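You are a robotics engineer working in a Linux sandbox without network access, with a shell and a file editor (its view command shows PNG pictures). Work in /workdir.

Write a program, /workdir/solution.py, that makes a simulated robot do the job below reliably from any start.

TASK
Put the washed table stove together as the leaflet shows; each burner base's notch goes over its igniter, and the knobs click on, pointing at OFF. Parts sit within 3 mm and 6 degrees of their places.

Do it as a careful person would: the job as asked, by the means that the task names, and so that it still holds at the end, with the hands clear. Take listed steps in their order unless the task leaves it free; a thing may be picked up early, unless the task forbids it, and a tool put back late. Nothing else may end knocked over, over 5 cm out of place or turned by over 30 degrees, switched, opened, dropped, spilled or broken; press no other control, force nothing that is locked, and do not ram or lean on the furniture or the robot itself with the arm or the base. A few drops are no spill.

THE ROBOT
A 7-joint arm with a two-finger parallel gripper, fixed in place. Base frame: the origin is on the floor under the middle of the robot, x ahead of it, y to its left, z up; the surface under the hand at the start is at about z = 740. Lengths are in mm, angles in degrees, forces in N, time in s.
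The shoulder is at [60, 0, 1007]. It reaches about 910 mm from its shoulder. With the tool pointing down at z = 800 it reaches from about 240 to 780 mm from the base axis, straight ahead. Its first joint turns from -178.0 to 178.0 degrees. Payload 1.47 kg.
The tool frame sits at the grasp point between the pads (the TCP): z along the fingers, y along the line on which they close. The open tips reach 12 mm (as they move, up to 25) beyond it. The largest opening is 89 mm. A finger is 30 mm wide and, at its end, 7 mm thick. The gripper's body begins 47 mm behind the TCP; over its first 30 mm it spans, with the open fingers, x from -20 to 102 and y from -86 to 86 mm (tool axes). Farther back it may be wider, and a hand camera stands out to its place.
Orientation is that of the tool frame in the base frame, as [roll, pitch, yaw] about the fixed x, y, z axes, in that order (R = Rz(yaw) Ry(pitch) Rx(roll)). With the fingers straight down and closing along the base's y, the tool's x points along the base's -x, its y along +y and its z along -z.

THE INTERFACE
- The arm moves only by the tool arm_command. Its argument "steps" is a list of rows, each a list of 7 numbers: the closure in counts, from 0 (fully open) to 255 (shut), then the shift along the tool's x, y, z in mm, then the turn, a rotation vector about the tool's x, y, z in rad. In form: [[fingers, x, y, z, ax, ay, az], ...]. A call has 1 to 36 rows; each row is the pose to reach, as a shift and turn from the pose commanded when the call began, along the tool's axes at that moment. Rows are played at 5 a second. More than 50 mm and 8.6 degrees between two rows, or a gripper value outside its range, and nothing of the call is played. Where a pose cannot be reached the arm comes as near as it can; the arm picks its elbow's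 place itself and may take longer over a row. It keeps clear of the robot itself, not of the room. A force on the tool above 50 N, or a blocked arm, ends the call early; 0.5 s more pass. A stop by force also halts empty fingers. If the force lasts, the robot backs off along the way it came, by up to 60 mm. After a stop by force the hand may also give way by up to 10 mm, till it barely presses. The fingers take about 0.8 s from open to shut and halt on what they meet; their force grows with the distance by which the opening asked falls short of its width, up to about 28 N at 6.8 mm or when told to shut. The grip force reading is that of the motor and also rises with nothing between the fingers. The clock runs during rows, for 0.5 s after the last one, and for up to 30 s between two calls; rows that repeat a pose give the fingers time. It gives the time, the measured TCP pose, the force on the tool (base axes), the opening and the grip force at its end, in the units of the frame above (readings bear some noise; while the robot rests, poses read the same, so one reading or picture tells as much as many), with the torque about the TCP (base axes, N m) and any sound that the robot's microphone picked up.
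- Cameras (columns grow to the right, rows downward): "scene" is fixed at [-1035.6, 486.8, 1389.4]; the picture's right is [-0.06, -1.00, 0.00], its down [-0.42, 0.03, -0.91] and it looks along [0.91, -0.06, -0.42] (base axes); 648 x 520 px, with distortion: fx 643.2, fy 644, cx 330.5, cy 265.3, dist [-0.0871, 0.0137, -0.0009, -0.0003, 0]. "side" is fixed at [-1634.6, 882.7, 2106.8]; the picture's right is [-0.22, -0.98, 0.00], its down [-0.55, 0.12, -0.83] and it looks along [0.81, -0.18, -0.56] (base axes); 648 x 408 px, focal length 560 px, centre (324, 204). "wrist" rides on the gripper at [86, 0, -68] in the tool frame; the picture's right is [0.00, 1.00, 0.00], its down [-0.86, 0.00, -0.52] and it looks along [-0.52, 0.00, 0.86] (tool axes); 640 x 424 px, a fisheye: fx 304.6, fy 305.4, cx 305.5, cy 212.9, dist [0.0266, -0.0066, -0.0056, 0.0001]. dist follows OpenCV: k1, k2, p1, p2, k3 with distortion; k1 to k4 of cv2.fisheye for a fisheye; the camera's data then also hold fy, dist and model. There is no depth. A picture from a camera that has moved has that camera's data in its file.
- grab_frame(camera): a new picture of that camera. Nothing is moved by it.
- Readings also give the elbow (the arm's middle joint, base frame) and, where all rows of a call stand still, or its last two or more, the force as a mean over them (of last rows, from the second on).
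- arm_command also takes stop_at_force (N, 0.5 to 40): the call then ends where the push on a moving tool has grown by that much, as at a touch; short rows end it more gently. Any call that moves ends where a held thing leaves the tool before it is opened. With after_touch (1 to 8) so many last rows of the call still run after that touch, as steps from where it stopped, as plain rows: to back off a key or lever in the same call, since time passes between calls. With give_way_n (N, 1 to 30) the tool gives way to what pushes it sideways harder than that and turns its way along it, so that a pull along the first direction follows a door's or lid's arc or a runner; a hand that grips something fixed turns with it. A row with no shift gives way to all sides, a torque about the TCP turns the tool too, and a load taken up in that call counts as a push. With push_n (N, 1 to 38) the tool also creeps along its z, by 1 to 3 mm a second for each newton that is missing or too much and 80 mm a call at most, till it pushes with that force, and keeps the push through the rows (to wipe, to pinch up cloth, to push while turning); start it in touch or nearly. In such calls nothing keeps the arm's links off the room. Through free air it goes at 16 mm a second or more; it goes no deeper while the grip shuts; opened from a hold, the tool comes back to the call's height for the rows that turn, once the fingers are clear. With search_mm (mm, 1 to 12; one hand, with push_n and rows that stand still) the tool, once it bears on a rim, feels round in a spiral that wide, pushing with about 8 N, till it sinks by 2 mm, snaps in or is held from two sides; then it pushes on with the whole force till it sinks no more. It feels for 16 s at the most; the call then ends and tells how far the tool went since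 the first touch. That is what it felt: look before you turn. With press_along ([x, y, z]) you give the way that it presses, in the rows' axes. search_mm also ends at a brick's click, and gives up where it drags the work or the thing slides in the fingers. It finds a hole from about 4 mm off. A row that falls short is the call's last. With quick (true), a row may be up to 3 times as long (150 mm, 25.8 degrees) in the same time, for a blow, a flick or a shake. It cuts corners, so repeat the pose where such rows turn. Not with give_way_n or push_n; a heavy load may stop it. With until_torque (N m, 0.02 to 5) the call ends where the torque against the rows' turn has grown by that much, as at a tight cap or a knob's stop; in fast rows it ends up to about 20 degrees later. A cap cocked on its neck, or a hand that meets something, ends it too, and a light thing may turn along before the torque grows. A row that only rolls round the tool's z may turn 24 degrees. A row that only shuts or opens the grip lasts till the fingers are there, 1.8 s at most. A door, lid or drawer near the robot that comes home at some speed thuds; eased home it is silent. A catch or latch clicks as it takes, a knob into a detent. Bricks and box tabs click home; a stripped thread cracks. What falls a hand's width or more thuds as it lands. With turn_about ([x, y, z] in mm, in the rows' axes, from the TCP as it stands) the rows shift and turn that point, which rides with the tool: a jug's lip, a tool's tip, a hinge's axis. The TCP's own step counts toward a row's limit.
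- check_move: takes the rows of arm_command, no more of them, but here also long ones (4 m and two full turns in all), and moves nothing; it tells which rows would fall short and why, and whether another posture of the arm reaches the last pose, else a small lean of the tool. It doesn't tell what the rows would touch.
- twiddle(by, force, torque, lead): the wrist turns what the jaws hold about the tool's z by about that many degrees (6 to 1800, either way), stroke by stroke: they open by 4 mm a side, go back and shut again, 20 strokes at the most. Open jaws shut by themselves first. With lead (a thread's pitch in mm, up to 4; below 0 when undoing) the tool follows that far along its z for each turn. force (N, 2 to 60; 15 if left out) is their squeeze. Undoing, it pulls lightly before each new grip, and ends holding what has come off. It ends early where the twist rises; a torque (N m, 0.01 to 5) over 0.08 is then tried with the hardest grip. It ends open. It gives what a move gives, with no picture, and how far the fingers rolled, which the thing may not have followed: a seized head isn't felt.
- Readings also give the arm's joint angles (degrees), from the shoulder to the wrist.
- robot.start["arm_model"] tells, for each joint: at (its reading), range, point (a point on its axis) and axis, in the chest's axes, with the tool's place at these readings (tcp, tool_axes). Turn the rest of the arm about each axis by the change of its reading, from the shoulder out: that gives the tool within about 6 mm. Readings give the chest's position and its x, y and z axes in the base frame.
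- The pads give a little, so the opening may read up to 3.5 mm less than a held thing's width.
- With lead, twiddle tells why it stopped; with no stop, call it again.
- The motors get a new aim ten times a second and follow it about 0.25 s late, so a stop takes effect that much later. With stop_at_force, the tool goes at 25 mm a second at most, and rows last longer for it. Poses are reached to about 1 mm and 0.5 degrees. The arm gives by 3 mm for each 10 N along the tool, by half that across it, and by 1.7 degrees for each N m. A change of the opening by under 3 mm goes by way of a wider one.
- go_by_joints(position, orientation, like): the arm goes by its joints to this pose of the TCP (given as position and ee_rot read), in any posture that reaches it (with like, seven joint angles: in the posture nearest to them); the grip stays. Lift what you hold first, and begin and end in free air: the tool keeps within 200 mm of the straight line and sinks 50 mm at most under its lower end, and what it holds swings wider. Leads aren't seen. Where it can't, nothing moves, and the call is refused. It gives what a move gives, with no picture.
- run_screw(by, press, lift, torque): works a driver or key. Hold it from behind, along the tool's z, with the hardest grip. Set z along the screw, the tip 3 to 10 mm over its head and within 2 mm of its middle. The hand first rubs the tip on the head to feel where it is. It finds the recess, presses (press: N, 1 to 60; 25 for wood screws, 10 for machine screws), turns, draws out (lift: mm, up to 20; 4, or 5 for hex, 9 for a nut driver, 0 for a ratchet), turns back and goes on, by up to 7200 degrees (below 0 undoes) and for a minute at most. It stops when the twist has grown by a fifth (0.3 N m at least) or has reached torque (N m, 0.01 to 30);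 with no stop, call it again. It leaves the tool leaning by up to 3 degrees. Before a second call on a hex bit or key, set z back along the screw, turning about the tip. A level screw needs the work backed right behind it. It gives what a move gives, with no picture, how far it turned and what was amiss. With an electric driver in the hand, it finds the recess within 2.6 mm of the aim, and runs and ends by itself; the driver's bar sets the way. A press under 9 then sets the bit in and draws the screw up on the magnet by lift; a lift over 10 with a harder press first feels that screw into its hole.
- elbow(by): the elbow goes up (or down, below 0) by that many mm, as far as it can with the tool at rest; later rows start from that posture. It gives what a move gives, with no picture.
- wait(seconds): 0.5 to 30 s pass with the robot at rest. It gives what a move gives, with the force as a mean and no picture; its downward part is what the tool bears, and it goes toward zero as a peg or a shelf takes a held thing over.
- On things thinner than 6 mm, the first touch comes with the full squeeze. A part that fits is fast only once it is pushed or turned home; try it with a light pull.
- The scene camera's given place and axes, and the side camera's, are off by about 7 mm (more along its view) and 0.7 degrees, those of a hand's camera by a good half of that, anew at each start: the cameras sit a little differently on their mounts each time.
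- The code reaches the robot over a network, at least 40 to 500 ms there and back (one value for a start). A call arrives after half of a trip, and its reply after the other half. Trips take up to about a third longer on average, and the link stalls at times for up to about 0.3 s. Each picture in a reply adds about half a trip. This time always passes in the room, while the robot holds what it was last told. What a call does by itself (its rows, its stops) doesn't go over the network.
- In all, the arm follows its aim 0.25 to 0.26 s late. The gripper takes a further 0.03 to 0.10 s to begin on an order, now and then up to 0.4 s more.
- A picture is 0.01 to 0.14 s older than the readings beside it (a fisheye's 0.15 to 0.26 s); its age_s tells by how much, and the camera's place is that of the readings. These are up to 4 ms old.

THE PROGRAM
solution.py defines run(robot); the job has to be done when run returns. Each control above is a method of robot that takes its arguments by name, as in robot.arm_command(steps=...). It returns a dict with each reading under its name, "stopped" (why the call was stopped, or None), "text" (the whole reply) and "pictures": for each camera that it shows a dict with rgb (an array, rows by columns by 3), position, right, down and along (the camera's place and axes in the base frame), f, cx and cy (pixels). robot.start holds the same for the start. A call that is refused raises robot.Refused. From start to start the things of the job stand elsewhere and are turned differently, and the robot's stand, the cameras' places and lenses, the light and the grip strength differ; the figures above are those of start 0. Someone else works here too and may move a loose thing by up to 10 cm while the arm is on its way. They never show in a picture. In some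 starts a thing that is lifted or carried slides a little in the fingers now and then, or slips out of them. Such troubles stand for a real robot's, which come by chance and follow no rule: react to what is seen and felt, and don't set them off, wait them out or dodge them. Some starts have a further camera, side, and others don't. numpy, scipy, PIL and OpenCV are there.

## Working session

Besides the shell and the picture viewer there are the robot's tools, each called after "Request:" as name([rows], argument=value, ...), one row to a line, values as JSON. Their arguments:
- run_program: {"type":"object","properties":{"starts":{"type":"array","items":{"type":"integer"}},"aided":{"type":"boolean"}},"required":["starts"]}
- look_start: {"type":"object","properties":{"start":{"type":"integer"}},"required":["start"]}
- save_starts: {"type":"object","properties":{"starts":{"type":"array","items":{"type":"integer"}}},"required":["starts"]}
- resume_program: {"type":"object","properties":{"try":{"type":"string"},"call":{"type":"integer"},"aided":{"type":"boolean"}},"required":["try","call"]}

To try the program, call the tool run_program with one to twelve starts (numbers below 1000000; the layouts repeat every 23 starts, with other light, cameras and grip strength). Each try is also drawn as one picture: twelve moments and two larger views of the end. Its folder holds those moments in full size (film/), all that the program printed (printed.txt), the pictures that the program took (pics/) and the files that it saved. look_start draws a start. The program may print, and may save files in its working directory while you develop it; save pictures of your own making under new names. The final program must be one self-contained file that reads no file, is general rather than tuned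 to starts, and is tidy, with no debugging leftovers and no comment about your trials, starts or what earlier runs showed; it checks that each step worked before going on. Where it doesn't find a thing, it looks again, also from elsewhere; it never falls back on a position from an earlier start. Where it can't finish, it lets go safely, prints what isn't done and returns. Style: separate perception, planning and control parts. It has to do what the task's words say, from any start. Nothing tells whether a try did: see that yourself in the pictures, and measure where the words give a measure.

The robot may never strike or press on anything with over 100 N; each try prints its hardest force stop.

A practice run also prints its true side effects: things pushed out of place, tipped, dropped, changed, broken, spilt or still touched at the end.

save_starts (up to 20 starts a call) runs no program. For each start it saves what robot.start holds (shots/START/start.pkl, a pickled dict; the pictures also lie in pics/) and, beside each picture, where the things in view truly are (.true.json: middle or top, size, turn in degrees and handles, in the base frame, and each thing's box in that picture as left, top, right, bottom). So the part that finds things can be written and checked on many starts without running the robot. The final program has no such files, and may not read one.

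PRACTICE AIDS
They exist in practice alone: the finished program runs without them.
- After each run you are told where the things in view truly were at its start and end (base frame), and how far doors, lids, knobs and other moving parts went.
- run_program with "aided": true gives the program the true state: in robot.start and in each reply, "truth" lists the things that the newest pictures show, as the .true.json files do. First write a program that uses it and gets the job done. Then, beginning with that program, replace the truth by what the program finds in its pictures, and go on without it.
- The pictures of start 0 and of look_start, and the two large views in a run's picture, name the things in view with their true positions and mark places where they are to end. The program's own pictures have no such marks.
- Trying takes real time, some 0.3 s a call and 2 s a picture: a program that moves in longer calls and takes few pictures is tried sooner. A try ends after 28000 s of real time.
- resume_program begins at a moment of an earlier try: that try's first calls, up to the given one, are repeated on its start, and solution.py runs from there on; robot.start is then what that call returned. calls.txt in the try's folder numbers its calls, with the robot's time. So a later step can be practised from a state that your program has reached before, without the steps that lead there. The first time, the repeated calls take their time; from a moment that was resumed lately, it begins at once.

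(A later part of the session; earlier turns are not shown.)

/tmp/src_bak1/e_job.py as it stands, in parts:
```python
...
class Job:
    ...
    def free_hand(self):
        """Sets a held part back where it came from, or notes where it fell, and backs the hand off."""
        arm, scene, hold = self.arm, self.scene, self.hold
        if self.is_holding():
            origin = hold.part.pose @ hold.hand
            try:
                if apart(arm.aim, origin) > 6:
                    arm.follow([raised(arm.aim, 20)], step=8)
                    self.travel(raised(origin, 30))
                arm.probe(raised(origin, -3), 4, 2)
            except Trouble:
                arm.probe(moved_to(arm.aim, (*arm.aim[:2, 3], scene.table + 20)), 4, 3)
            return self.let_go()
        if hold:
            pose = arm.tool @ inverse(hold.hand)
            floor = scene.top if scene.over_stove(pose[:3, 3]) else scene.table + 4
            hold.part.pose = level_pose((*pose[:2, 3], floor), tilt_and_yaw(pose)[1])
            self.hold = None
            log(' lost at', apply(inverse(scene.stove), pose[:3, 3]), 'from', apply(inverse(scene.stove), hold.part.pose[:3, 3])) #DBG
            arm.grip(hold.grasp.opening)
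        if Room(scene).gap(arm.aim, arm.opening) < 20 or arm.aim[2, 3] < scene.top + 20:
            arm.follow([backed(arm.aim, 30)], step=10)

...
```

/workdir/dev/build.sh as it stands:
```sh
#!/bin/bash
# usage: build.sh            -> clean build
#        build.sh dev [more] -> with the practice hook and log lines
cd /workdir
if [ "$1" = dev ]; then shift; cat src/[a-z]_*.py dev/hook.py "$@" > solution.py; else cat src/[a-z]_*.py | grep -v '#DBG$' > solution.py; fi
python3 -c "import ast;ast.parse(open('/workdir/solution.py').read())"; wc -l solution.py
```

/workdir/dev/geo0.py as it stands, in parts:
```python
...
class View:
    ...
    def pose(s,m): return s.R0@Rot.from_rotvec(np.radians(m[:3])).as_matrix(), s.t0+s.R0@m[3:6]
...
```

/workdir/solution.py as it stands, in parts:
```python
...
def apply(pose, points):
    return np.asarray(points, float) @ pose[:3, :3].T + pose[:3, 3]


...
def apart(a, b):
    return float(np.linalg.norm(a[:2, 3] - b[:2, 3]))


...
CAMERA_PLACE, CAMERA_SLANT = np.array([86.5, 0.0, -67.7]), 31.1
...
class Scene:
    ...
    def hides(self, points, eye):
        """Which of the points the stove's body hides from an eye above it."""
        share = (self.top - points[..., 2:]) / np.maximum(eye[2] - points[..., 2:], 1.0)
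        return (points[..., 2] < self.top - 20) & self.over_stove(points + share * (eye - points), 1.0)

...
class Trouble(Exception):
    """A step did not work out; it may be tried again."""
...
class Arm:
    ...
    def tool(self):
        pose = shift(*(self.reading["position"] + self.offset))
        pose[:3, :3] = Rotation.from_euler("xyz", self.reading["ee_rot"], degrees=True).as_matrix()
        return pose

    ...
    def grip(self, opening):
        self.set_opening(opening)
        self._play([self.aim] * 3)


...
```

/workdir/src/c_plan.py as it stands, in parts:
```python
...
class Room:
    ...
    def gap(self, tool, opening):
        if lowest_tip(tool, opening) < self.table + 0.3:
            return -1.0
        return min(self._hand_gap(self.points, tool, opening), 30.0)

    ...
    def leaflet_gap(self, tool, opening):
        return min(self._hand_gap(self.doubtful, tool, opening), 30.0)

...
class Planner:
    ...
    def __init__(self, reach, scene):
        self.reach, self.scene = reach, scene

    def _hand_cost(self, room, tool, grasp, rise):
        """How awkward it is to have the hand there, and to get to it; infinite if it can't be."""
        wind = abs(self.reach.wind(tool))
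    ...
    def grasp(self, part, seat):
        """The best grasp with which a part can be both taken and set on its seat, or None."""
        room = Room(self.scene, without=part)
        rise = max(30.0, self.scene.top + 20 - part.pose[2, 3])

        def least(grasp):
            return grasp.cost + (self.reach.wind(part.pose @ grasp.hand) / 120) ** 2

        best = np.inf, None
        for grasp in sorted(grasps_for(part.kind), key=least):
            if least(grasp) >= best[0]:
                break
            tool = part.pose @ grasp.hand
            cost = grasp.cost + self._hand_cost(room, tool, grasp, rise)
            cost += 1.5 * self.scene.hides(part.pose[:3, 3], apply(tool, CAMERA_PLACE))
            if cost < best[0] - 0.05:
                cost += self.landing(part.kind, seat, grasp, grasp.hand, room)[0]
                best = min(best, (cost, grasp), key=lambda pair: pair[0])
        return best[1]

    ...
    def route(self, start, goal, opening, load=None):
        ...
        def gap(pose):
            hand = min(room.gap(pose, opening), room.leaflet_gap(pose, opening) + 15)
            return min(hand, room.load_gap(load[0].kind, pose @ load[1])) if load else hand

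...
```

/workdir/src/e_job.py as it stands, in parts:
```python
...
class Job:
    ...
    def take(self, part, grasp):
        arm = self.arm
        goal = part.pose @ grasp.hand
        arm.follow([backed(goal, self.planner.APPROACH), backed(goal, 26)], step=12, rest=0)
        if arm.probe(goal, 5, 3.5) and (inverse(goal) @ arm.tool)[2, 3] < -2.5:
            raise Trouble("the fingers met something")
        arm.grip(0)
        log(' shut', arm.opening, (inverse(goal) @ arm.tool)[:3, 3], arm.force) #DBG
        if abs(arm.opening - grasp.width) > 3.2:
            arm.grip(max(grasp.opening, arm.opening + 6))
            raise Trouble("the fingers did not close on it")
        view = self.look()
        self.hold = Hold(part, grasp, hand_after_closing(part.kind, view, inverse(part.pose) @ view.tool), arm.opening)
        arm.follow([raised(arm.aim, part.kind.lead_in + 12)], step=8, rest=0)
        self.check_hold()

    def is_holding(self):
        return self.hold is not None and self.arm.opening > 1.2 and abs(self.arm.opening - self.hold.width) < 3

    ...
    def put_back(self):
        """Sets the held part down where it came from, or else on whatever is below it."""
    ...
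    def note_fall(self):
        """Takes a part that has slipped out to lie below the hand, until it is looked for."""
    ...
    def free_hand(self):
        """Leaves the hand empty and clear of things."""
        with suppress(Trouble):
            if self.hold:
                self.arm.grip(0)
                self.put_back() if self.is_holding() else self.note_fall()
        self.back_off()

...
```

```bash
cd /workdir; sed -n 380,700p src/b_percept.py; ls runs | tail -20; nproc
```

```text
    spread = np.array((10, 10, 10, 0.02, 0.02, 3, 5, 5, 5, 0.7, 0.7, 0.7))
    state, start, start_mount = np.zeros(12), stove, mount.copy()
    for reach in (20, 12, 6, 3, 2):
        rows, targets = [np.diag(1 / spread)], [-state / spread]
        points = apply(stove, studs)
        for view, found in zip(views, spots):
            if len(found):
                pixels = view.project(points)
                slopes = np.stack([view.project(points + axis) - pixels for axis in (X, Y, Z)], -1)
                misses = found[np.linalg.norm(found - pixels[:, None], axis=2).argmin(1)] - pixels
                weights = view.shows(pixels) / (1 + (misses ** 2).sum(1) / reach ** 2)
                for k in (0, 1):
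                    block = np.hstack([twist_rows(points, slopes[:, k], stove), -twist_rows(points, slopes[:, k], view.camera)])
                    rows.append(block * weights[:, None])
                    targets.append(misses[:, k] * weights)
        state += np.linalg.lstsq(np.vstack(rows), np.concatenate(targets), rcond=None)[0]
        stove = start @ twist(state[:6])
        mount[:] = start_mount @ twist(state[6:])
    return fit_outline(bare_stove_outline, stove, views, (3, 3, 3, 0.02, 0.02, 1), FINE, mount_spread=(3, 3, 3, 0.5, 0.5, 0.5))


def white_balance(stove, views):
    """The tint of the light, from the stove's white top where that is not overexposed."""
    points = apply(stove, grid(np.linspace(-190, 190, 40), np.linspace(-215, 90, 32), 0))
    colours = np.vstack([view.colours(pixels)[view.shows(pixels)] for view in views for pixels in [view.project(points)]])
    colours = colours[(colours.max(1) < max(240, np.percentile(colours.max(1), 10))) & (colours.max(1) > 90)]
    return np.median(colours / colours[:, :1], axis=0)


# ======================================================================================
# Perception: finding the loose parts
# ======================================================================================


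def is_teal(colours, white):
    red, green, _ = np.moveaxis(colours / white, -1, 0)
    return green > 1.2 * red + 2


def is_glare(colours):
    return colours[..., 0] > 225


def is_brass(colours, white):
    """Where brass glares its red is clipped, and only green against blue still tells."""
    _, green, blue = np.moveaxis(colours / white, -1, 0)
    return (brassiness(colours, white) > 0.3) | (is_glare(colours) & (blue < 0.87 * green))


def board_points(scene, views, middle):
    """Points of the drying boards round a place."""
    steps = np.arange(-90, 91, 3.0)
    points = grid(middle[0] + steps, middle[1] + steps, scene.table + BOARD_HEIGHT)
    teal = np.zeros(points.shape[:2], np.uint8)
    for view in views:
        pixels = view.project(points)
        teal |= is_teal(view.colours(pixels), scene.white) & view.shows(pixels)
    return points[cv2.morphologyEx(teal, cv2.MORPH_OPEN, np.ones((2, 2), np.uint8)) > 0]


class Chart:
    """A view redrawn as a map of the level plane at the height z, and the edges' directions in it."""

    STEP = 1.25

    def __init__(self, view, middle, half, z):
        steps = np.arange(-half, half + 0.1, self.STEP)
        self.points = grid(middle[0] + steps, middle[1] + steps, z)
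        pixels = view.project(self.points)
        self.shown = cv2.erode(view.shows(pixels).astype(np.uint8), np.ones((3, 3), np.uint8)).astype(np.float32)
        self.image = cv2.GaussianBlur(view.colours(pixels), (0, 0), 0.9)
        dx, dy = (cv2.Sobel(self.image, cv2.CV_32F, *order) / 8 for order in ((1, 0), (0, 1)))
        weight = self.shown / ((dx * dx + dy * dy).sum(2) + 30)
        self.doubled = (dx * dx - dy * dy).sum(2) * weight, 2 * (dx * dy).sum(2) * weight

    @staticmethod
    def _match(image, kernel):
        return cv2.filter2D(image, -1, kernel.astype(np.float32), borderType=cv2.BORDER_CONSTANT)

    def _kernel_axes(self, radius):
        steps = np.arange(-int(radius / self.STEP) - 3, int(radius / self.STEP) + 4) * self.STEP
        return np.meshgrid(steps, steps)

    def circles(self, radius):
        """For each place, how much of a circle round it lies on edges."""
        x, y = self._kernel_axes(radius)
        band, angle = np.exp(-(np.hypot(x, y) - radius) ** 2), 2 * np.arctan2(y, x)
        band /= band.sum()
        score = self._match(self.doubled[0], band * np.cos(angle)) + self._match(self.doubled[1], band * np.sin(angle))
        return score / np.maximum(self._match(self.shown, band), 0.7)

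    def dark_lines(self):
        grey = self.image @ np.float32(OFF_DARK)
        closed = cv2.morphologyEx(grey, cv2.MORPH_CLOSE, cv2.getStructuringElement(cv2.MORPH_ELLIPSE, (13, 13)))
        return cv2.GaussianBlur(np.clip((closed - grey) / (0.3 * closed + 10), 0, 1) * self.shown, (0, 0), 1.0)

    def wires(self, lines, segments):
        """For each place, how much of these segments round it lies on dark lines."""
        x, _ = self._kernel_axes(GRATE.radius)
        kernel = np.zeros(x.shape, np.float32)
        for ends in segments[:, :, :2] / self.STEP + len(x) // 2:
            cv2.line(kernel, *(tuple(int(round(c)) for c in end) for end in ends), 1.0)
        return self._match(lines, kernel / kernel.sum())

    def peaks(self, score, least, most):
        rows, columns = np.nonzero((score >= cv2.dilate(score, np.ones((17, 17), np.uint8))) & (score > least))
        order = np.argsort(-score[rows, columns])[:most]
        return list(zip(rows[order], columns[order]))


def top_colours(view, pose, radii, z):
    """The colours on circles of a part's top, as far as they are in sight."""
    pixels = view.project(apply(pose, np.multiply.outer(radii, radial(np.arange(0, 360, 15.0))) + z * Z))
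    colours = view.colours(pixels)[view.shows(pixels)]
    return colours if len(colours) else np.zeros((1, 3))


def turned_to_notch(kind, view, pose):
    angles = np.arange(0, 360, 3.0)
    radii = kind.radius - np.array([2.0, 3.5, 5.0])
    pixels = view.project(apply(pose, np.multiply.outer(radii, radial(angles)) + BASE_BODY * Z))
    red = np.log(view.colours(pixels)[..., 0].mean(0) + 20)
    half = int(np.degrees(NOTCH_HALF / kind.radius) / 3)
    within = np.mean([np.roll(red, k) for k in range(-half, half + 1)], axis=0)
    beside = np.array([np.roll(red, half + 4), np.roll(red, -half - 4)])
    contrast = np.maximum(beside.min(0) - within, 0.6 * (within - beside.max(0)))
    return pose @ spin(Z * angles[np.argmax(contrast * view.shows(pixels).all(0))])


def turned_to_pointer(view, pose):
    """The knob turned and tilted so that its white stripe is where the view shows one."""
    offsets = grid(np.arange(-7, 7.1), np.arange(-7, 7.1), 0).reshape(-1, 3)
    offsets = offsets[np.linalg.norm(offsets, axis=1) <= 7.2]
    yaws = np.arange(0, 360, 7.5)
    marks = grid(np.linspace(2.5, 13.5, 5), (0, -3.8, 3.8), KNOB_STRIPE)
    points = np.stack([apply(spin(Z * yaw), marks) for yaw in yaws])[:, None] + offsets[None, :, None, None]
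    grey = view.colours(view.project(apply(pose, points)).reshape(len(yaws), -1, 2)).mean(-1).reshape(points.shape[:-1])
    contrast = (grey[:, :, 0] - grey[:, :, 1:].max(2)).mean(-1) * (1 - 0.01 * np.linalg.norm(offsets, axis=1))
    turn, offset = np.unravel_index(contrast.argmax(), contrast.shape)
    tilt = np.degrees(np.cross(Z, offsets[offset]) / (KNOB.height - 6))
    return pose @ shift(z=6) @ spin(tilt) @ shift(z=-6) @ spin(Z * yaws[turn])


def looks_right(kind, view, pose, white):
    """Whether the colours at this pose are those of such a part."""
    if kind is GRATE:
        return True
    around = np.percentile(top_colours(view, pose, (kind.radius + 8, kind.radius + 16), 0).mean(1), 80)
    if kind is KNOB:
        skirt = np.median(top_colours(view, pose, (11, 15), KNOB_SKIRT).mean(1))
        stripe = view.colours(view.project(apply(pose, grid((4, 8, 12), (0,), KNOB_STRIPE)))).mean()
        return skirt < 1.1 * around and stripe > 1.4 * skirt + 15
    radii, z = {"pan": ((34, 42, 48), 1.5), "base": ((kind.bore + 7, kind.radius - 3), BASE_BODY),
                "ring": ((kind.bore + 2.5, kind.radius - 2.5), kind.height),
                "cap": ((3, 0.4 * kind.radius, 0.75 * kind.radius), kind.height)}[kind.family]
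    colours = top_colours(view, pose, radii, z)
    brass, teal, glare = is_brass(colours, white), is_teal(colours, white), is_glare(colours)
    if kind.family == "ring":
        return brass.mean() > 0.2 and (brass | glare).mean() > 0.7
    if kind.family == "cap":
        grey = colours.mean(1)
        dark = np.median(grey) < 1.35 * around and np.percentile(grey, 20) < 135
        return dark and brass.mean() < 0.1 and teal.mean() < 0.15 and glare.mean() < 0.25
    return brass.mean() < 0.3 and teal.mean() < 0.25


def loose_spread(kind):
    """How far a part may be from where one view first shows it."""
    tilt = {"pan": 5, "grate": 3, "base": 6}.get(kind.family, 10)
    return 6, 6, 5, tilt, tilt, 8 if kind.period else 0.01


def fit_part(kind, pose, views, spread, reaches=COARSE):
    return fit_outline(outline_of(kind), pose, views, spread, reaches, pose @ shift(z=0.7 * kind.height))


def first_guesses(kinds, view, middle, half, floor):
    """Level poses, standing on the height `floor`, at which the kinds' main edges show."""
    chart = Chart(view, middle, half, floor + 11)
    for kind in kinds:
        if kind is GRATE:
            charts = [Chart(view, middle, half, floor + z) for z in (3, PRONG_HEIGHT)]
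            lines = [each.dark_lines() for each in charts]
            yaws = np.arange(0, 90, 3.0)
            scores = np.array([sum(share * each.wires(dark, apply(spin(Z * yaw), GRATE_WIRES[first::4]))
                                   for share, each, dark, first in zip((0.6, 0.4), charts, lines, (0, 3))) for yaw in yaws])
            for peak in chart.peaks(scores.max(0), 0.33, 3):
                yield kind, level_pose((*chart.points[peak][:2], floor), yaws[scores[:, peak[0], peak[1]].argmax()])
            continue
        score = chart.circles(kind.radius - (kind is PAN))
        if kind.family == "ring":
            score = (score + chart.circles(kind.bore)) / 2
        for peak in chart.peaks(score, 0.36, 8):
            yield kind, shift(*chart.points[peak][:2], floor)


def spot_parts(kinds, view, middle, half, floor, white):
    """The parts of these kinds that one view shows within a square of the plane at the height `floor`."""
    parts = []
    for kind, pose in first_guesses(kinds, view, middle, half, floor):
        if kind is KNOB:
            pose = turned_to_pointer(view, pose)
        if not looks_right(kind, view, pose, white):
            continue
        reaches = np.maximum(np.array((4, 3, 2, 1.5, 1, 1)) / view.mm_per_pixel(pose[:3, 3]), 1.5).round(1)
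        if kind.family == "base":
            pose = fit_part(kind, pose, [view], loose_spread(kind)[:5] + (0.01,), reaches[:3]).pose
            pose = turned_to_notch(kind, view, pose)
        fit = fit_part(kind, pose, [view], loose_spread(kind), reaches)
        if fit.support > 0.6 and fit.seen > 0.55 and looks_right(kind, view, fit.pose, white):
            sight = unit(view.eye - fit.pose[:3, 3])
            parts.append(Part(kind, fit.pose, fit.support - 0.3 * (1 - fit.seen) - 0.3 * (1 - sight[2])))
    return parts


def overlap(a, b):
    if (a.kind is GRATE) != (b.kind is GRATE):
        return False
    return apart(a.pose, b.pose) < 0.6 * (a.kind.radius + b.kind.radius)


def distinct(parts):
    """Of candidates that claim the same place, the best."""
    kept = []
    for part in sorted(parts, key=lambda part: -part.support - 0.15 * (part.kind is PAN)):
        if not any(overlap(part, other) for other in kept):
            kept.append(part)
    return kept


def parts_on_table(scene, view, middle=None, half=None, kinds=KINDS):
    """The loose parts that one view shows on the table and the boards."""
    if middle is None:
        middle, half = view.eye, min(1.05 * (view.eye[2] - scene.table), 340)
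    parts = []
    for part in spot_parts(kinds, view, middle, half, scene.table + 5, scene.white):
        x, y, z = apply(inverse(scene.stove), part.pose[:3, 3])
        on_leaflet = abs(x) < 190 and y > 205
        if y > -260 and abs(z + STOVE_HEIGHT - 5) < 25 and not on_leaflet and not scene.over_stove(part.middle):
            parts.append(part)
    return distinct(parts)


def parts_on_stove(scene, view, kind):
    """The parts of one kind that lie on the stove without having been put in place."""
    parts = []
    for floor in (3, 14, 26) if kind.radius < 40 else (5,):
        parts += spot_parts([kind], view, scene.at(0, -26), 215, scene.top + floor, scene.white)
    fixed = [part for part in scene.parts if part.side is not None and part.kind.family == kind.family]
    return distinct([part for part in parts if scene.over_stove(part.middle) and -4 < part.pose[2, 3] - scene.top < 45
                     and not any(apart(part.pose, other.pose) < 12 for other in fixed)])


# ======================================================================================
# Perception: a part from close by
# ======================================================================================


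def refit(part, view, white):
    """The part as one close view shows it near where it was, or None."""
    near = spot_parts([part.kind], view, part.middle, part.kind.radius + 45, part.pose[2, 3], white)
    fit = fit_part(part.kind, part.pose, [view], loose_spread(part.kind))
    if fit.seen > 0.55 and fit.support > 0.6 and looks_right(part.kind, view, fit.pose, white):
        near.append(Part(part.kind, fit.pose, fit.support))
    near = [other for other in near if apart(other.pose, part.pose) < 25]
    return max(near, key=lambda other: other.support, default=None)


def fit_resting(scene, part, views):
    """Fits a part to some views, flat on the table, a board or the stove unless they show otherwise."""
    kind = part.kind
    free = fit_part(kind, part.pose, views, loose_spread(kind), (12,) + COARSE)
    floor = min((scene.table, scene.table + BOARD_HEIGHT, scene.top), key=lambda z: abs(z - free.pose[2, 3]))
    start = level_pose((*apply(free.pose, Z * 0.7 * kind.height)[:2], floor), tilt_and_yaw(free.pose)[1])
    flat = fit_part(kind, start, views, (2, 2, 0.05, 0.05, 0.05, 3 if kind.period else 0.01), FINE)
    return flat if abs(free.pose[2, 3] - floor) < 2.5 and flat.support > free.support - 0.08 else free


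def fit_held(kind, view, hand, spread, reaches=FINE, drop=0.0):
    """Fits the part between the pads; `spread` is in the tool's axes, about the pads."""
    pads = view.tool @ shift(z=tip_reach(view.opening) - 5)
    return fit_outline(outline_of(kind), shift(z=-drop) @ view.tool @ inverse(hand), [view], spread, reaches, pads)


def hand_after_closing(kind, view, hand):
    """The tool's pose in the part's frame once the pads have closed on it and pushed it between them."""
    fit = fit_held(kind, view, hand, (1, 1.5, 0.3, 0.7, 0.7, 2 if kind.period else 1), (5,) + FINE)
    log(' closed', dev_rel(view.tool, hand, fit)) #DBG
    if fit.support > 0.55 and fit.seen > 0.4:
        return inverse(fit.pose) @ view.tool
    return hand_after_carrying(kind, view, hand)


def hand_after_carrying(kind, view, hand):
    """The tool's pose in the part's frame, which may have slid down or swung."""
    swing = 4 if kind.radius > 40 else 1.5
    spread = (0.6, 0.6, 2, 3 if kind is GRATE else 1, swing, 0.2 if kind.family == "base" else 1.5)
    best = -np.inf, None
    for drop, reaches in [(0, FINE)] + [(drop, (4,) + FINE) for drop in (2.5, 5, 7.5, 10)] + [(0, (14, 10) + COARSE)]:
        fit = fit_held(kind, view, hand, np.multiply(spread, 3 if reaches[0] > 4 else 1), reaches, drop)
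        merit = fit.support - 0.01 * drop - 0.1 * (reaches[0] > 4)
        best = max(best, (merit, fit), key=lambda pair: pair[0])
        if best[0] > 0.75:
            break
    log(' hover', dev_rel(view.tool, hand, best[1]), view.opening) #DBG
    return inverse(best[1].pose) @ view.tool if best[1].support > 0.5 else hand


def is_seated(kind, pose, seat):
    miss = inverse(seat) @ pose
    turned = abs(wrap(tilt_and_yaw(miss)[1], kind.period)) if kind.period else 0
    level = tilt_of(miss) < min(4.5, 120 / kind.radius)
    return level and np.linalg.norm(miss[:2, 3]) < 2.4 and abs(miss[2, 3]) < 1.9 and turned < 5
009_start38
009_start43
009_start45
010_start0
011_start0
012_start0
012_start3
012_start5
013_start0
013_start2
013_start20
013_start5
014_start0
015_start0
016_start0
016_start2
017_start20
017_start5
017_start57
017_start60
2
```

```bash
cd /workdir; python3 - <<'E'
import re
p='src/c_plan.py'; s=open(p).read()
s=s.replace("""            hand = min(room.gap(pose, opening), room.leaflet_gap(pose, opening) + 15)
""","""            doubt = room.leaflet_gap(pose, opening)
            hand = min(room.gap(pose, opening), max(doubt + 15, 4 + 0.02 * doubt))
""")
s=s.replace("""            cost += 1.5 * self.scene.hides(part.pose[:3, 3], apply(tool, CAMERA_PLACE))
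""","""            cost += 1.5 * self.scene.hides(part.pose[:3, 3], apply(tool, CAMERA_PLACE))
            cost += 3 * sum(apart(tool, other) < 12 and tool[:3, 0] @ other[:3, 0] > 0.9 for other in self.failed)
""")
s=s.replace("""        self.reach, self.scene = reach, scene

""","""        self.reach, self.scene = reach, scene
        self.failed = []    # tool poses at which a part could not be taken

""")
open(p,'w').write(s)
p='src/e_job.py'; s=open(p).read()
s=s.replace("""            raise Trouble("the fingers met something")
""","""            self.planner.failed.append(goal)
            raise Trouble("the fingers met something")
""")
s=s.replace("""            arm.grip(max(grasp.opening, arm.opening + 6))
""","""            self.planner.failed.append(goal)
            arm.grip(max(grasp.opening, arm.opening + 6))
""")
s=s.replace("""                self.put_back() if self.is_holding() else self.note_fall()
""","""                if self.is_holding():
                    self.put_back()
                else:
                    self.note_fall()
""")
open(p,'w').write(s)
E
dev/build.sh dev; cp solution.py /tmp/sol_018.py
```

```text
1962 solution.py
```

Request:
run_program(starts=[20,22,21,18,17,15], aided=true)

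```text
start 20: the program ran to its end; ended at 649 s after 300 calls; force stops 0; side effects: none; picture: runs/018_start20/film.png
truly, at the start (base frame, mm): table stove middle [403.0, 360.0, 783.0], turned -45.0 degrees; drip pan middle [14.0, 553.0, 755.0], turned 49.0 degrees; large burner base middle [175.0, 521.0, 756.0], turned -146.0 degrees; large flame ring middle [245.0, 569.0, 754.0], turned -45.0 degrees; large burner cap middle [304.0, 628.0, 755.0], turned -45.0 degrees; wire grate middle [170.0, 694.0, 773.0], turned -45.0 degrees; drip pan middle [692.0, -40.0, 754.0], turned 156.0 degrees; small burner base middle [466.0, 61.0, 756.0], turned -103.0 degrees; small flame ring middle [535.0, -36.0, 754.0], turned -20.0 degrees; small burner cap middle [753.0, 338.0, 747.0], turned 175.0 degrees; wire grate middle [782.0, 181.0, 772.0], turned 138.0 degrees; gas knob middle [141.0, 388.0, 752.0], turned -156.0 degrees; gas knob middle [381.0, 120.0, 752.0], turned 54.0 degrees; small burner board middle [630.0, 93.0, 744.0], turned -45.0 degrees
truly, at the end (base frame, mm): table stove middle [403.0, 360.0, 783.0], turned -45.0 degrees; drip pan middle [346.0, 443.0, 813.0], turned 19.0 degrees; large burner base middle [347.0, 443.0, 820.0], turned -45.0 degrees; large flame ring middle [347.0, 443.0, 829.0], turned -103.0 degrees; large burner cap middle [346.0, 443.0, 836.0], turned -60.0 degrees; wire grate middle [347.0, 442.0, 831.0], turned -45.0 degrees; drip pan middle [486.0, 304.0, 813.0], turned -158.0 degrees; small burner base middle [485.0, 304.0, 820.0], turned -48.0 degrees; small flame ring middle [485.0, 305.0, 829.0], turned 13.0 degrees; small burner cap middle [485.0, 305.0, 836.0], turned 146.0 degrees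; wire grate middle [484.0, 304.0, 831.0], turned 135.0 degrees; gas knob middle [262.0, 358.0, 821.0], turned -44.0 degrees; gas knob middle [400.0, 219.0, 821.0], turned -45.0 degrees; table stove leaflet middle [593.0, 554.0, 873.0], turned -46.0 degrees; small burner board middle [630.0, 93.0, 744.0], turned -45.0 degrees; large burner board middle [148.0, 608.0, 744.0], turned -45.0 degrees
Trouble with the left large burner base: the fingers did not close on it.
The stove is put together.

start 22: the program ran to its end; ended at 627 s after 296 calls; force stops 0; side effects: none; picture: runs/018_start22/film.png
truly, at the start (base frame, mm): table stove middle [261.0, 431.0, 783.0], turned -45.0 degrees; drip pan middle [-155.0, 695.0, 755.0], turned 34.0 degrees; large burner base middle [5.0, 543.0, 756.0], turned -122.0 degrees; large flame ring middle [103.0, 639.0, 754.0], turned -45.0 degrees; large burner cap middle [163.0, 699.0, 755.0], turned -45.0 degrees; wire grate middle [29.0, 764.0, 773.0], turned -45.0 degrees; drip pan middle [470.0, 19.0, 755.0], turned -7.0 degrees; small burner base middle [376.0, 188.0, 756.0], turned 94.0 degrees; small flame ring middle [505.0, 301.0, 754.0], turned 179.0 degrees; small burner cap middle [575.0, 352.0, 751.0], turned -168.0 degrees; wire grate middle [657.0, 199.0, 772.0], turned -5.0 degrees; gas knob middle [-33.0, 472.0, 757.0], turned 59.0 degrees; gas knob middle [258.0, 174.0, 752.0], turned 11.0 degrees; small burner board middle [509.0, 177.0, 744.0], turned -45.0 degrees; table stove leaflet middle [463.0, 636.0, 873.0], turned -40.0 degrees
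truly, at the end (base frame, mm): table stove middle [261.0, 431.0, 783.0], turned -45.0 degrees; drip pan middle [206.0, 513.0, 813.0], turned 23.0 degrees; large burner base middle [205.0, 514.0, 820.0], turned -46.0 degrees; large flame ring middle [205.0, 514.0, 829.0], turned -134.0 degrees; large burner cap middle [205.0, 513.0, 836.0], turned -45.0 degrees; wire grate middle [206.0, 513.0, 831.0], turned -136.0 degrees; drip pan middle [344.0, 375.0, 813.0], turned 38.0 degrees; small burner base middle [343.0, 375.0, 820.0], turned -45.0 degrees; small flame ring middle [344.0, 376.0, 829.0], turned -120.0 degrees; small burner cap middle [344.0, 376.0, 836.0], turned -15.0 degrees; wire grate middle [344.0, 375.0, 831.0], turned 45.0 degrees; gas knob middle [120.0, 428.0, 821.0], turned -45.0 degrees; gas knob middle [259.0, 290.0, 821.0], turned -46.0 degrees; table stove leaflet middle [463.0, 636.0, 873.0], turned -40.0 degrees; large burner board middle [7.0, 679.0, 744.0], turned -45.0 degrees; small burner board middle [509.0, 177.0, 744.0], turned -45.0 degrees
Trouble with the left large flame ring: it is no longer where it was.
The stove is put together.

start 21: the program ran to its end; ended at 575 s after 280 calls; force stops 0; side effects: none; picture: runs/018_start21/film.png
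truly, at the start (base frame, mm): table stove middle [342.0, 444.0, 783.0], turned -43.0 degrees; drip pan middle [-23.0, 706.0, 755.0], turned -58.0 degrees; large burner base middle [128.0, 601.0, 756.0], turned 143.0 degrees; large flame ring middle [209.0, 675.0, 754.0], turned -45.0 degrees; large burner cap middle [269.0, 734.0, 755.0], turned -45.0 degrees; wire grate middle [135.0, 800.0, 773.0], turned -45.0 degrees; drip pan middle [629.0, 182.0, 755.0], turned 33.0 degrees; small burner base middle [515.0, 248.0, 756.0], turned -20.0 degrees; small flame ring middle [564.0, 51.0, 754.0], turned 96.0 degrees; small burner cap middle [615.0, 362.0, 755.0], turned 161.0 degrees; wire grate middle [755.0, 313.0, 772.0], turned -140.0 degrees; gas knob middle [63.0, 513.0, 756.0], turned -4.0 degrees; gas knob middle [477.0, 139.0, 760.0], turned 6.0 degrees; small burner board middle [615.0, 212.0, 744.0], turned -45.0 degrees
truly, at the end (base frame, mm): table stove middle [342.0, 444.0, 783.0], turned -43.0 degrees; drip pan middle [281.0, 523.0, 813.0], turned -86.0 degrees; large burner base middle [282.0, 523.0, 820.0], turned -43.0 degrees; large flame ring middle [281.0, 524.0, 829.0], turned -88.0 degrees; large burner cap middle [282.0, 524.0, 836.0], turned -43.0 degrees; wire grate middle [426.0, 391.0, 831.0], turned -133.0 degrees; drip pan middle [427.0, 390.0, 813.0], turned 64.0 degrees; small burner base middle [426.0, 390.0, 820.0], turned -43.0 degrees; small flame ring middle [426.0, 391.0, 829.0], turned 128.0 degrees; small burner cap middle [426.0, 391.0, 836.0], turned -167.0 degrees; wire grate middle [281.0, 523.0, 831.0], turned -43.0 degrees; gas knob middle [201.0, 435.0, 821.0], turned -43.0 degrees; gas knob middle [345.0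, 303.0, 821.0], turned -43.0 degrees; table stove leaflet middle [578.0, 670.0, 873.0], turned -45.0 degrees; large burner board middle [113.0, 714.0, 744.0], turned -45.0 degrees; small burner board middle [615.0, 212.0, 744.0], turned -45.0 degrees
The stove is put together.

start 18: the program ran to its end; ended at 576 s after 282 calls; force stops 0; side effects: none; picture: runs/018_start18/film.png
truly, at the start (base frame, mm): table stove middle [261.0, 431.0, 783.0], turned -45.0 degrees; drip pan middle [-110.0, 610.0, 755.0], turned -123.0 degrees; large burner base middle [43.0, 579.0, 756.0], turned -70.0 degrees; large flame ring middle [103.0, 639.0, 754.0], turned -45.0 degrees; large burner cap middle [163.0, 699.0, 755.0], turned -45.0 degrees; wire grate middle [29.0, 764.0, 773.0], turned -45.0 degrees; drip pan middle [468.0, 44.0, 755.0], turned 115.0 degrees; small burner base middle [417.0, 174.0, 756.0], turned 49.0 degrees; small flame ring middle [184.0, 248.0, 746.0], turned 34.0 degrees; small burner cap middle [529.0, 332.0, 755.0], turned -45.0 degrees; wire grate middle [691.0, 181.0, 770.0], turned 146.0 degrees; gas knob middle [-34.0, 476.0, 757.0], turned -111.0 degrees; gas knob middle [289.0, 168.0, 752.0], turned 65.0 degrees; large burner board middle [7.0, 679.0, 744.0], turned -45.0 degrees
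truly, at the end (base frame, mm): table stove middle [261.0, 431.0, 783.0], turned -45.0 degrees; drip pan middle [206.0, 513.0, 813.0], turned -154.0 degrees; large burner base middle [204.0, 513.0, 820.0], turned -45.0 degrees; large flame ring middle [205.0, 513.0, 829.0], turned -75.0 degrees; large burner cap middle [204.0, 513.0, 836.0], turned -45.0 degrees; wire grate middle [205.0, 512.0, 831.0], turned -135.0 degrees; drip pan middle [343.0, 375.0, 813.0], turned 160.0 degrees; small burner base middle [343.0, 375.0, 820.0], turned -45.0 degrees; small flame ring middle [343.0, 375.0, 829.0], turned -116.0 degrees; small burner cap middle [343.0, 375.0, 836.0], turned -14.0 degrees; wire grate middle [343.0, 375.0, 831.0], turned -135.0 degrees; gas knob middle [120.0, 428.0, 821.0], turned -45.0 degrees; gas knob middle [259.0, 290.0, 821.0], turned -46.0 degrees; table stove leaflet middle [464.0, 639.0, 873.0], turned -46.0 degrees; large burner board middle [7.0, 679.0, 744.0], turned -45.0 degrees; small burner board middle [509.0, 177.0, 744.0], turned -45.0 degrees
The stove is put together.

start 17: the program ran to its end; ended at 685 s after 299 calls; force stops 0; side effects: none; picture: runs/018_start17/film.png
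truly, at the start (base frame, mm): table stove middle [332.0, 431.0, 783.0], turned -45.0 degrees; drip pan middle [-45.0, 697.0, 755.0], turned -136.0 degrees; large burner base middle [61.0, 571.0, 756.0], turned -116.0 degrees; large flame ring middle [150.0, 621.0, 754.0], turned 128.0 degrees; large burner cap middle [233.0, 699.0, 755.0], turned -45.0 degrees; wire grate middle [100.0, 764.0, 773.0], turned -45.0 degrees; drip pan middle [517.0, 38.0, 755.0], turned 174.0 degrees; small burner base middle [463.0, 187.0, 756.0], turned -180.0 degrees; small flame ring middle [514.0, 271.0, 754.0], turned 39.0 degrees; small burner cap middle [597.0, 326.0, 755.0], turned -46.0 degrees; wire grate middle [704.0, 200.0, 773.0], turned 27.0 degrees; gas knob middle [7.0, 486.0, 752.0], turned -24.0 degrees; gas knob middle [379.0, 124.0, 757.0], turned 109.0 degrees
truly, at the end (base frame, mm): table stove middle [332.0, 431.0, 783.0], turned -45.0 degrees; drip pan middle [275.0, 513.0, 813.0], turned -166.0 degrees; large burner base middle [275.0, 513.0, 820.0], turned -44.0 degrees; large flame ring middle [275.0, 513.0, 829.0], turned 80.0 degrees; large burner cap middle [275.0, 512.0, 836.0], turned -60.0 degrees; wire grate middle [276.0, 513.0, 831.0], turned 46.0 degrees; drip pan middle [413.0, 375.0, 813.0], turned -141.0 degrees; small burner base middle [415.0, 374.0, 820.0], turned -45.0 degrees; small burner cap middle [415.0, 375.0, 836.0], turned -16.0 degrees; wire grate middle [414.0, 376.0, 831.0], turned 135.0 degrees; gas knob middle [191.0, 428.0, 821.0], turned -45.0 degrees; gas knob middle [329.0, 290.0, 821.0], turned -45.0 degrees; table stove leaflet middle [550.0, 660.0, 873.0], turned -40.0 degrees; small burner board middle [575.0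, 170.0, 744.0], turned -46.0 degrees; large burner board middle [78.0, 679.0, 744.0], turned -45.0 degrees
Trouble with the right small burner base: the fingers did not close on it.
The stove is put together.

start 15: the program ran to its end; ended at 575 s after 289 calls; force stops 0; side effects: none; picture: runs/018_start15/film.png
truly, at the start (base frame, mm): table stove middle [440.0, 20.0, 783.0], turned -90.0 degrees; drip pan middle [295.0, 473.0, 755.0], turned 106.0 degrees; large burner base middle [390.0, 279.0, 756.0], turned -115.0 degrees; large flame ring middle [475.0, 279.0, 754.0], turned -90.0 degrees; large burner cap middle [559.0, 279.0, 755.0], turned -90.0 degrees; wire grate middle [511.0, 420.0, 773.0], turned -90.0 degrees; drip pan middle [340.0, -478.0, 754.0], turned -164.0 degrees; small burner base middle [361.0, -356.0, 756.0], turned 4.0 degrees; small flame ring middle [475.0, -239.0, 754.0], turned -90.0 degrees; small burner cap middle [649.0, -291.0, 747.0], turned 49.0 degrees; wire grate middle [540.0, -462.0, 771.0], turned 14.0 degrees; gas knob middle [264.0, 253.0, 757.0], turned -74.0 degrees; gas knob middle [280.0, -221.0, 760.0], turned -37.0 degrees; small burner board middle [435.0, -335.0, 744.0], turned -90.0 degrees
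truly, at the end (base frame, mm): table stove middle [439.0, 20.0, 783.0], turned -90.0 degrees; drip pan middle [459.0, 119.0, 813.0], turned 61.0 degrees; large burner base middle [458.0, 118.0, 820.0], turned -90.0 degrees; large flame ring middle [458.0, 118.0, 829.0], turned -151.0 degrees; large burner cap middle [458.0, 118.0, 836.0], turned -105.0 degrees; wire grate middle [457.0, 118.0, 831.0], turned -90.0 degrees; drip pan middle [458.0, -78.0, 813.0], turned -118.0 degrees; small burner base middle [458.0, -78.0, 820.0], turned -91.0 degrees; small flame ring middle [458.0, -78.0, 829.0], turned -45.0 degrees; small burner cap middle [458.0, -78.0, 836.0], turned 78.0 degrees; wire grate middle [457.0, -77.0, 831.0], turned 0.0 degrees; gas knob middle [338.0, 118.0, 821.0], turned -90.0 degrees; gas knob middle [338.0, -78.0, 821.0], turned -90.0 degrees; table stove leaflet middle [737.0, -17.0, 873.0], turned -97.0 degrees; small burner board middle [435.0, -335.0, 744.0], turned -90.0 degrees; large burner board middle [435.0, 375.0, 744.0], turned -90.0 degrees
The stove is put together.
```

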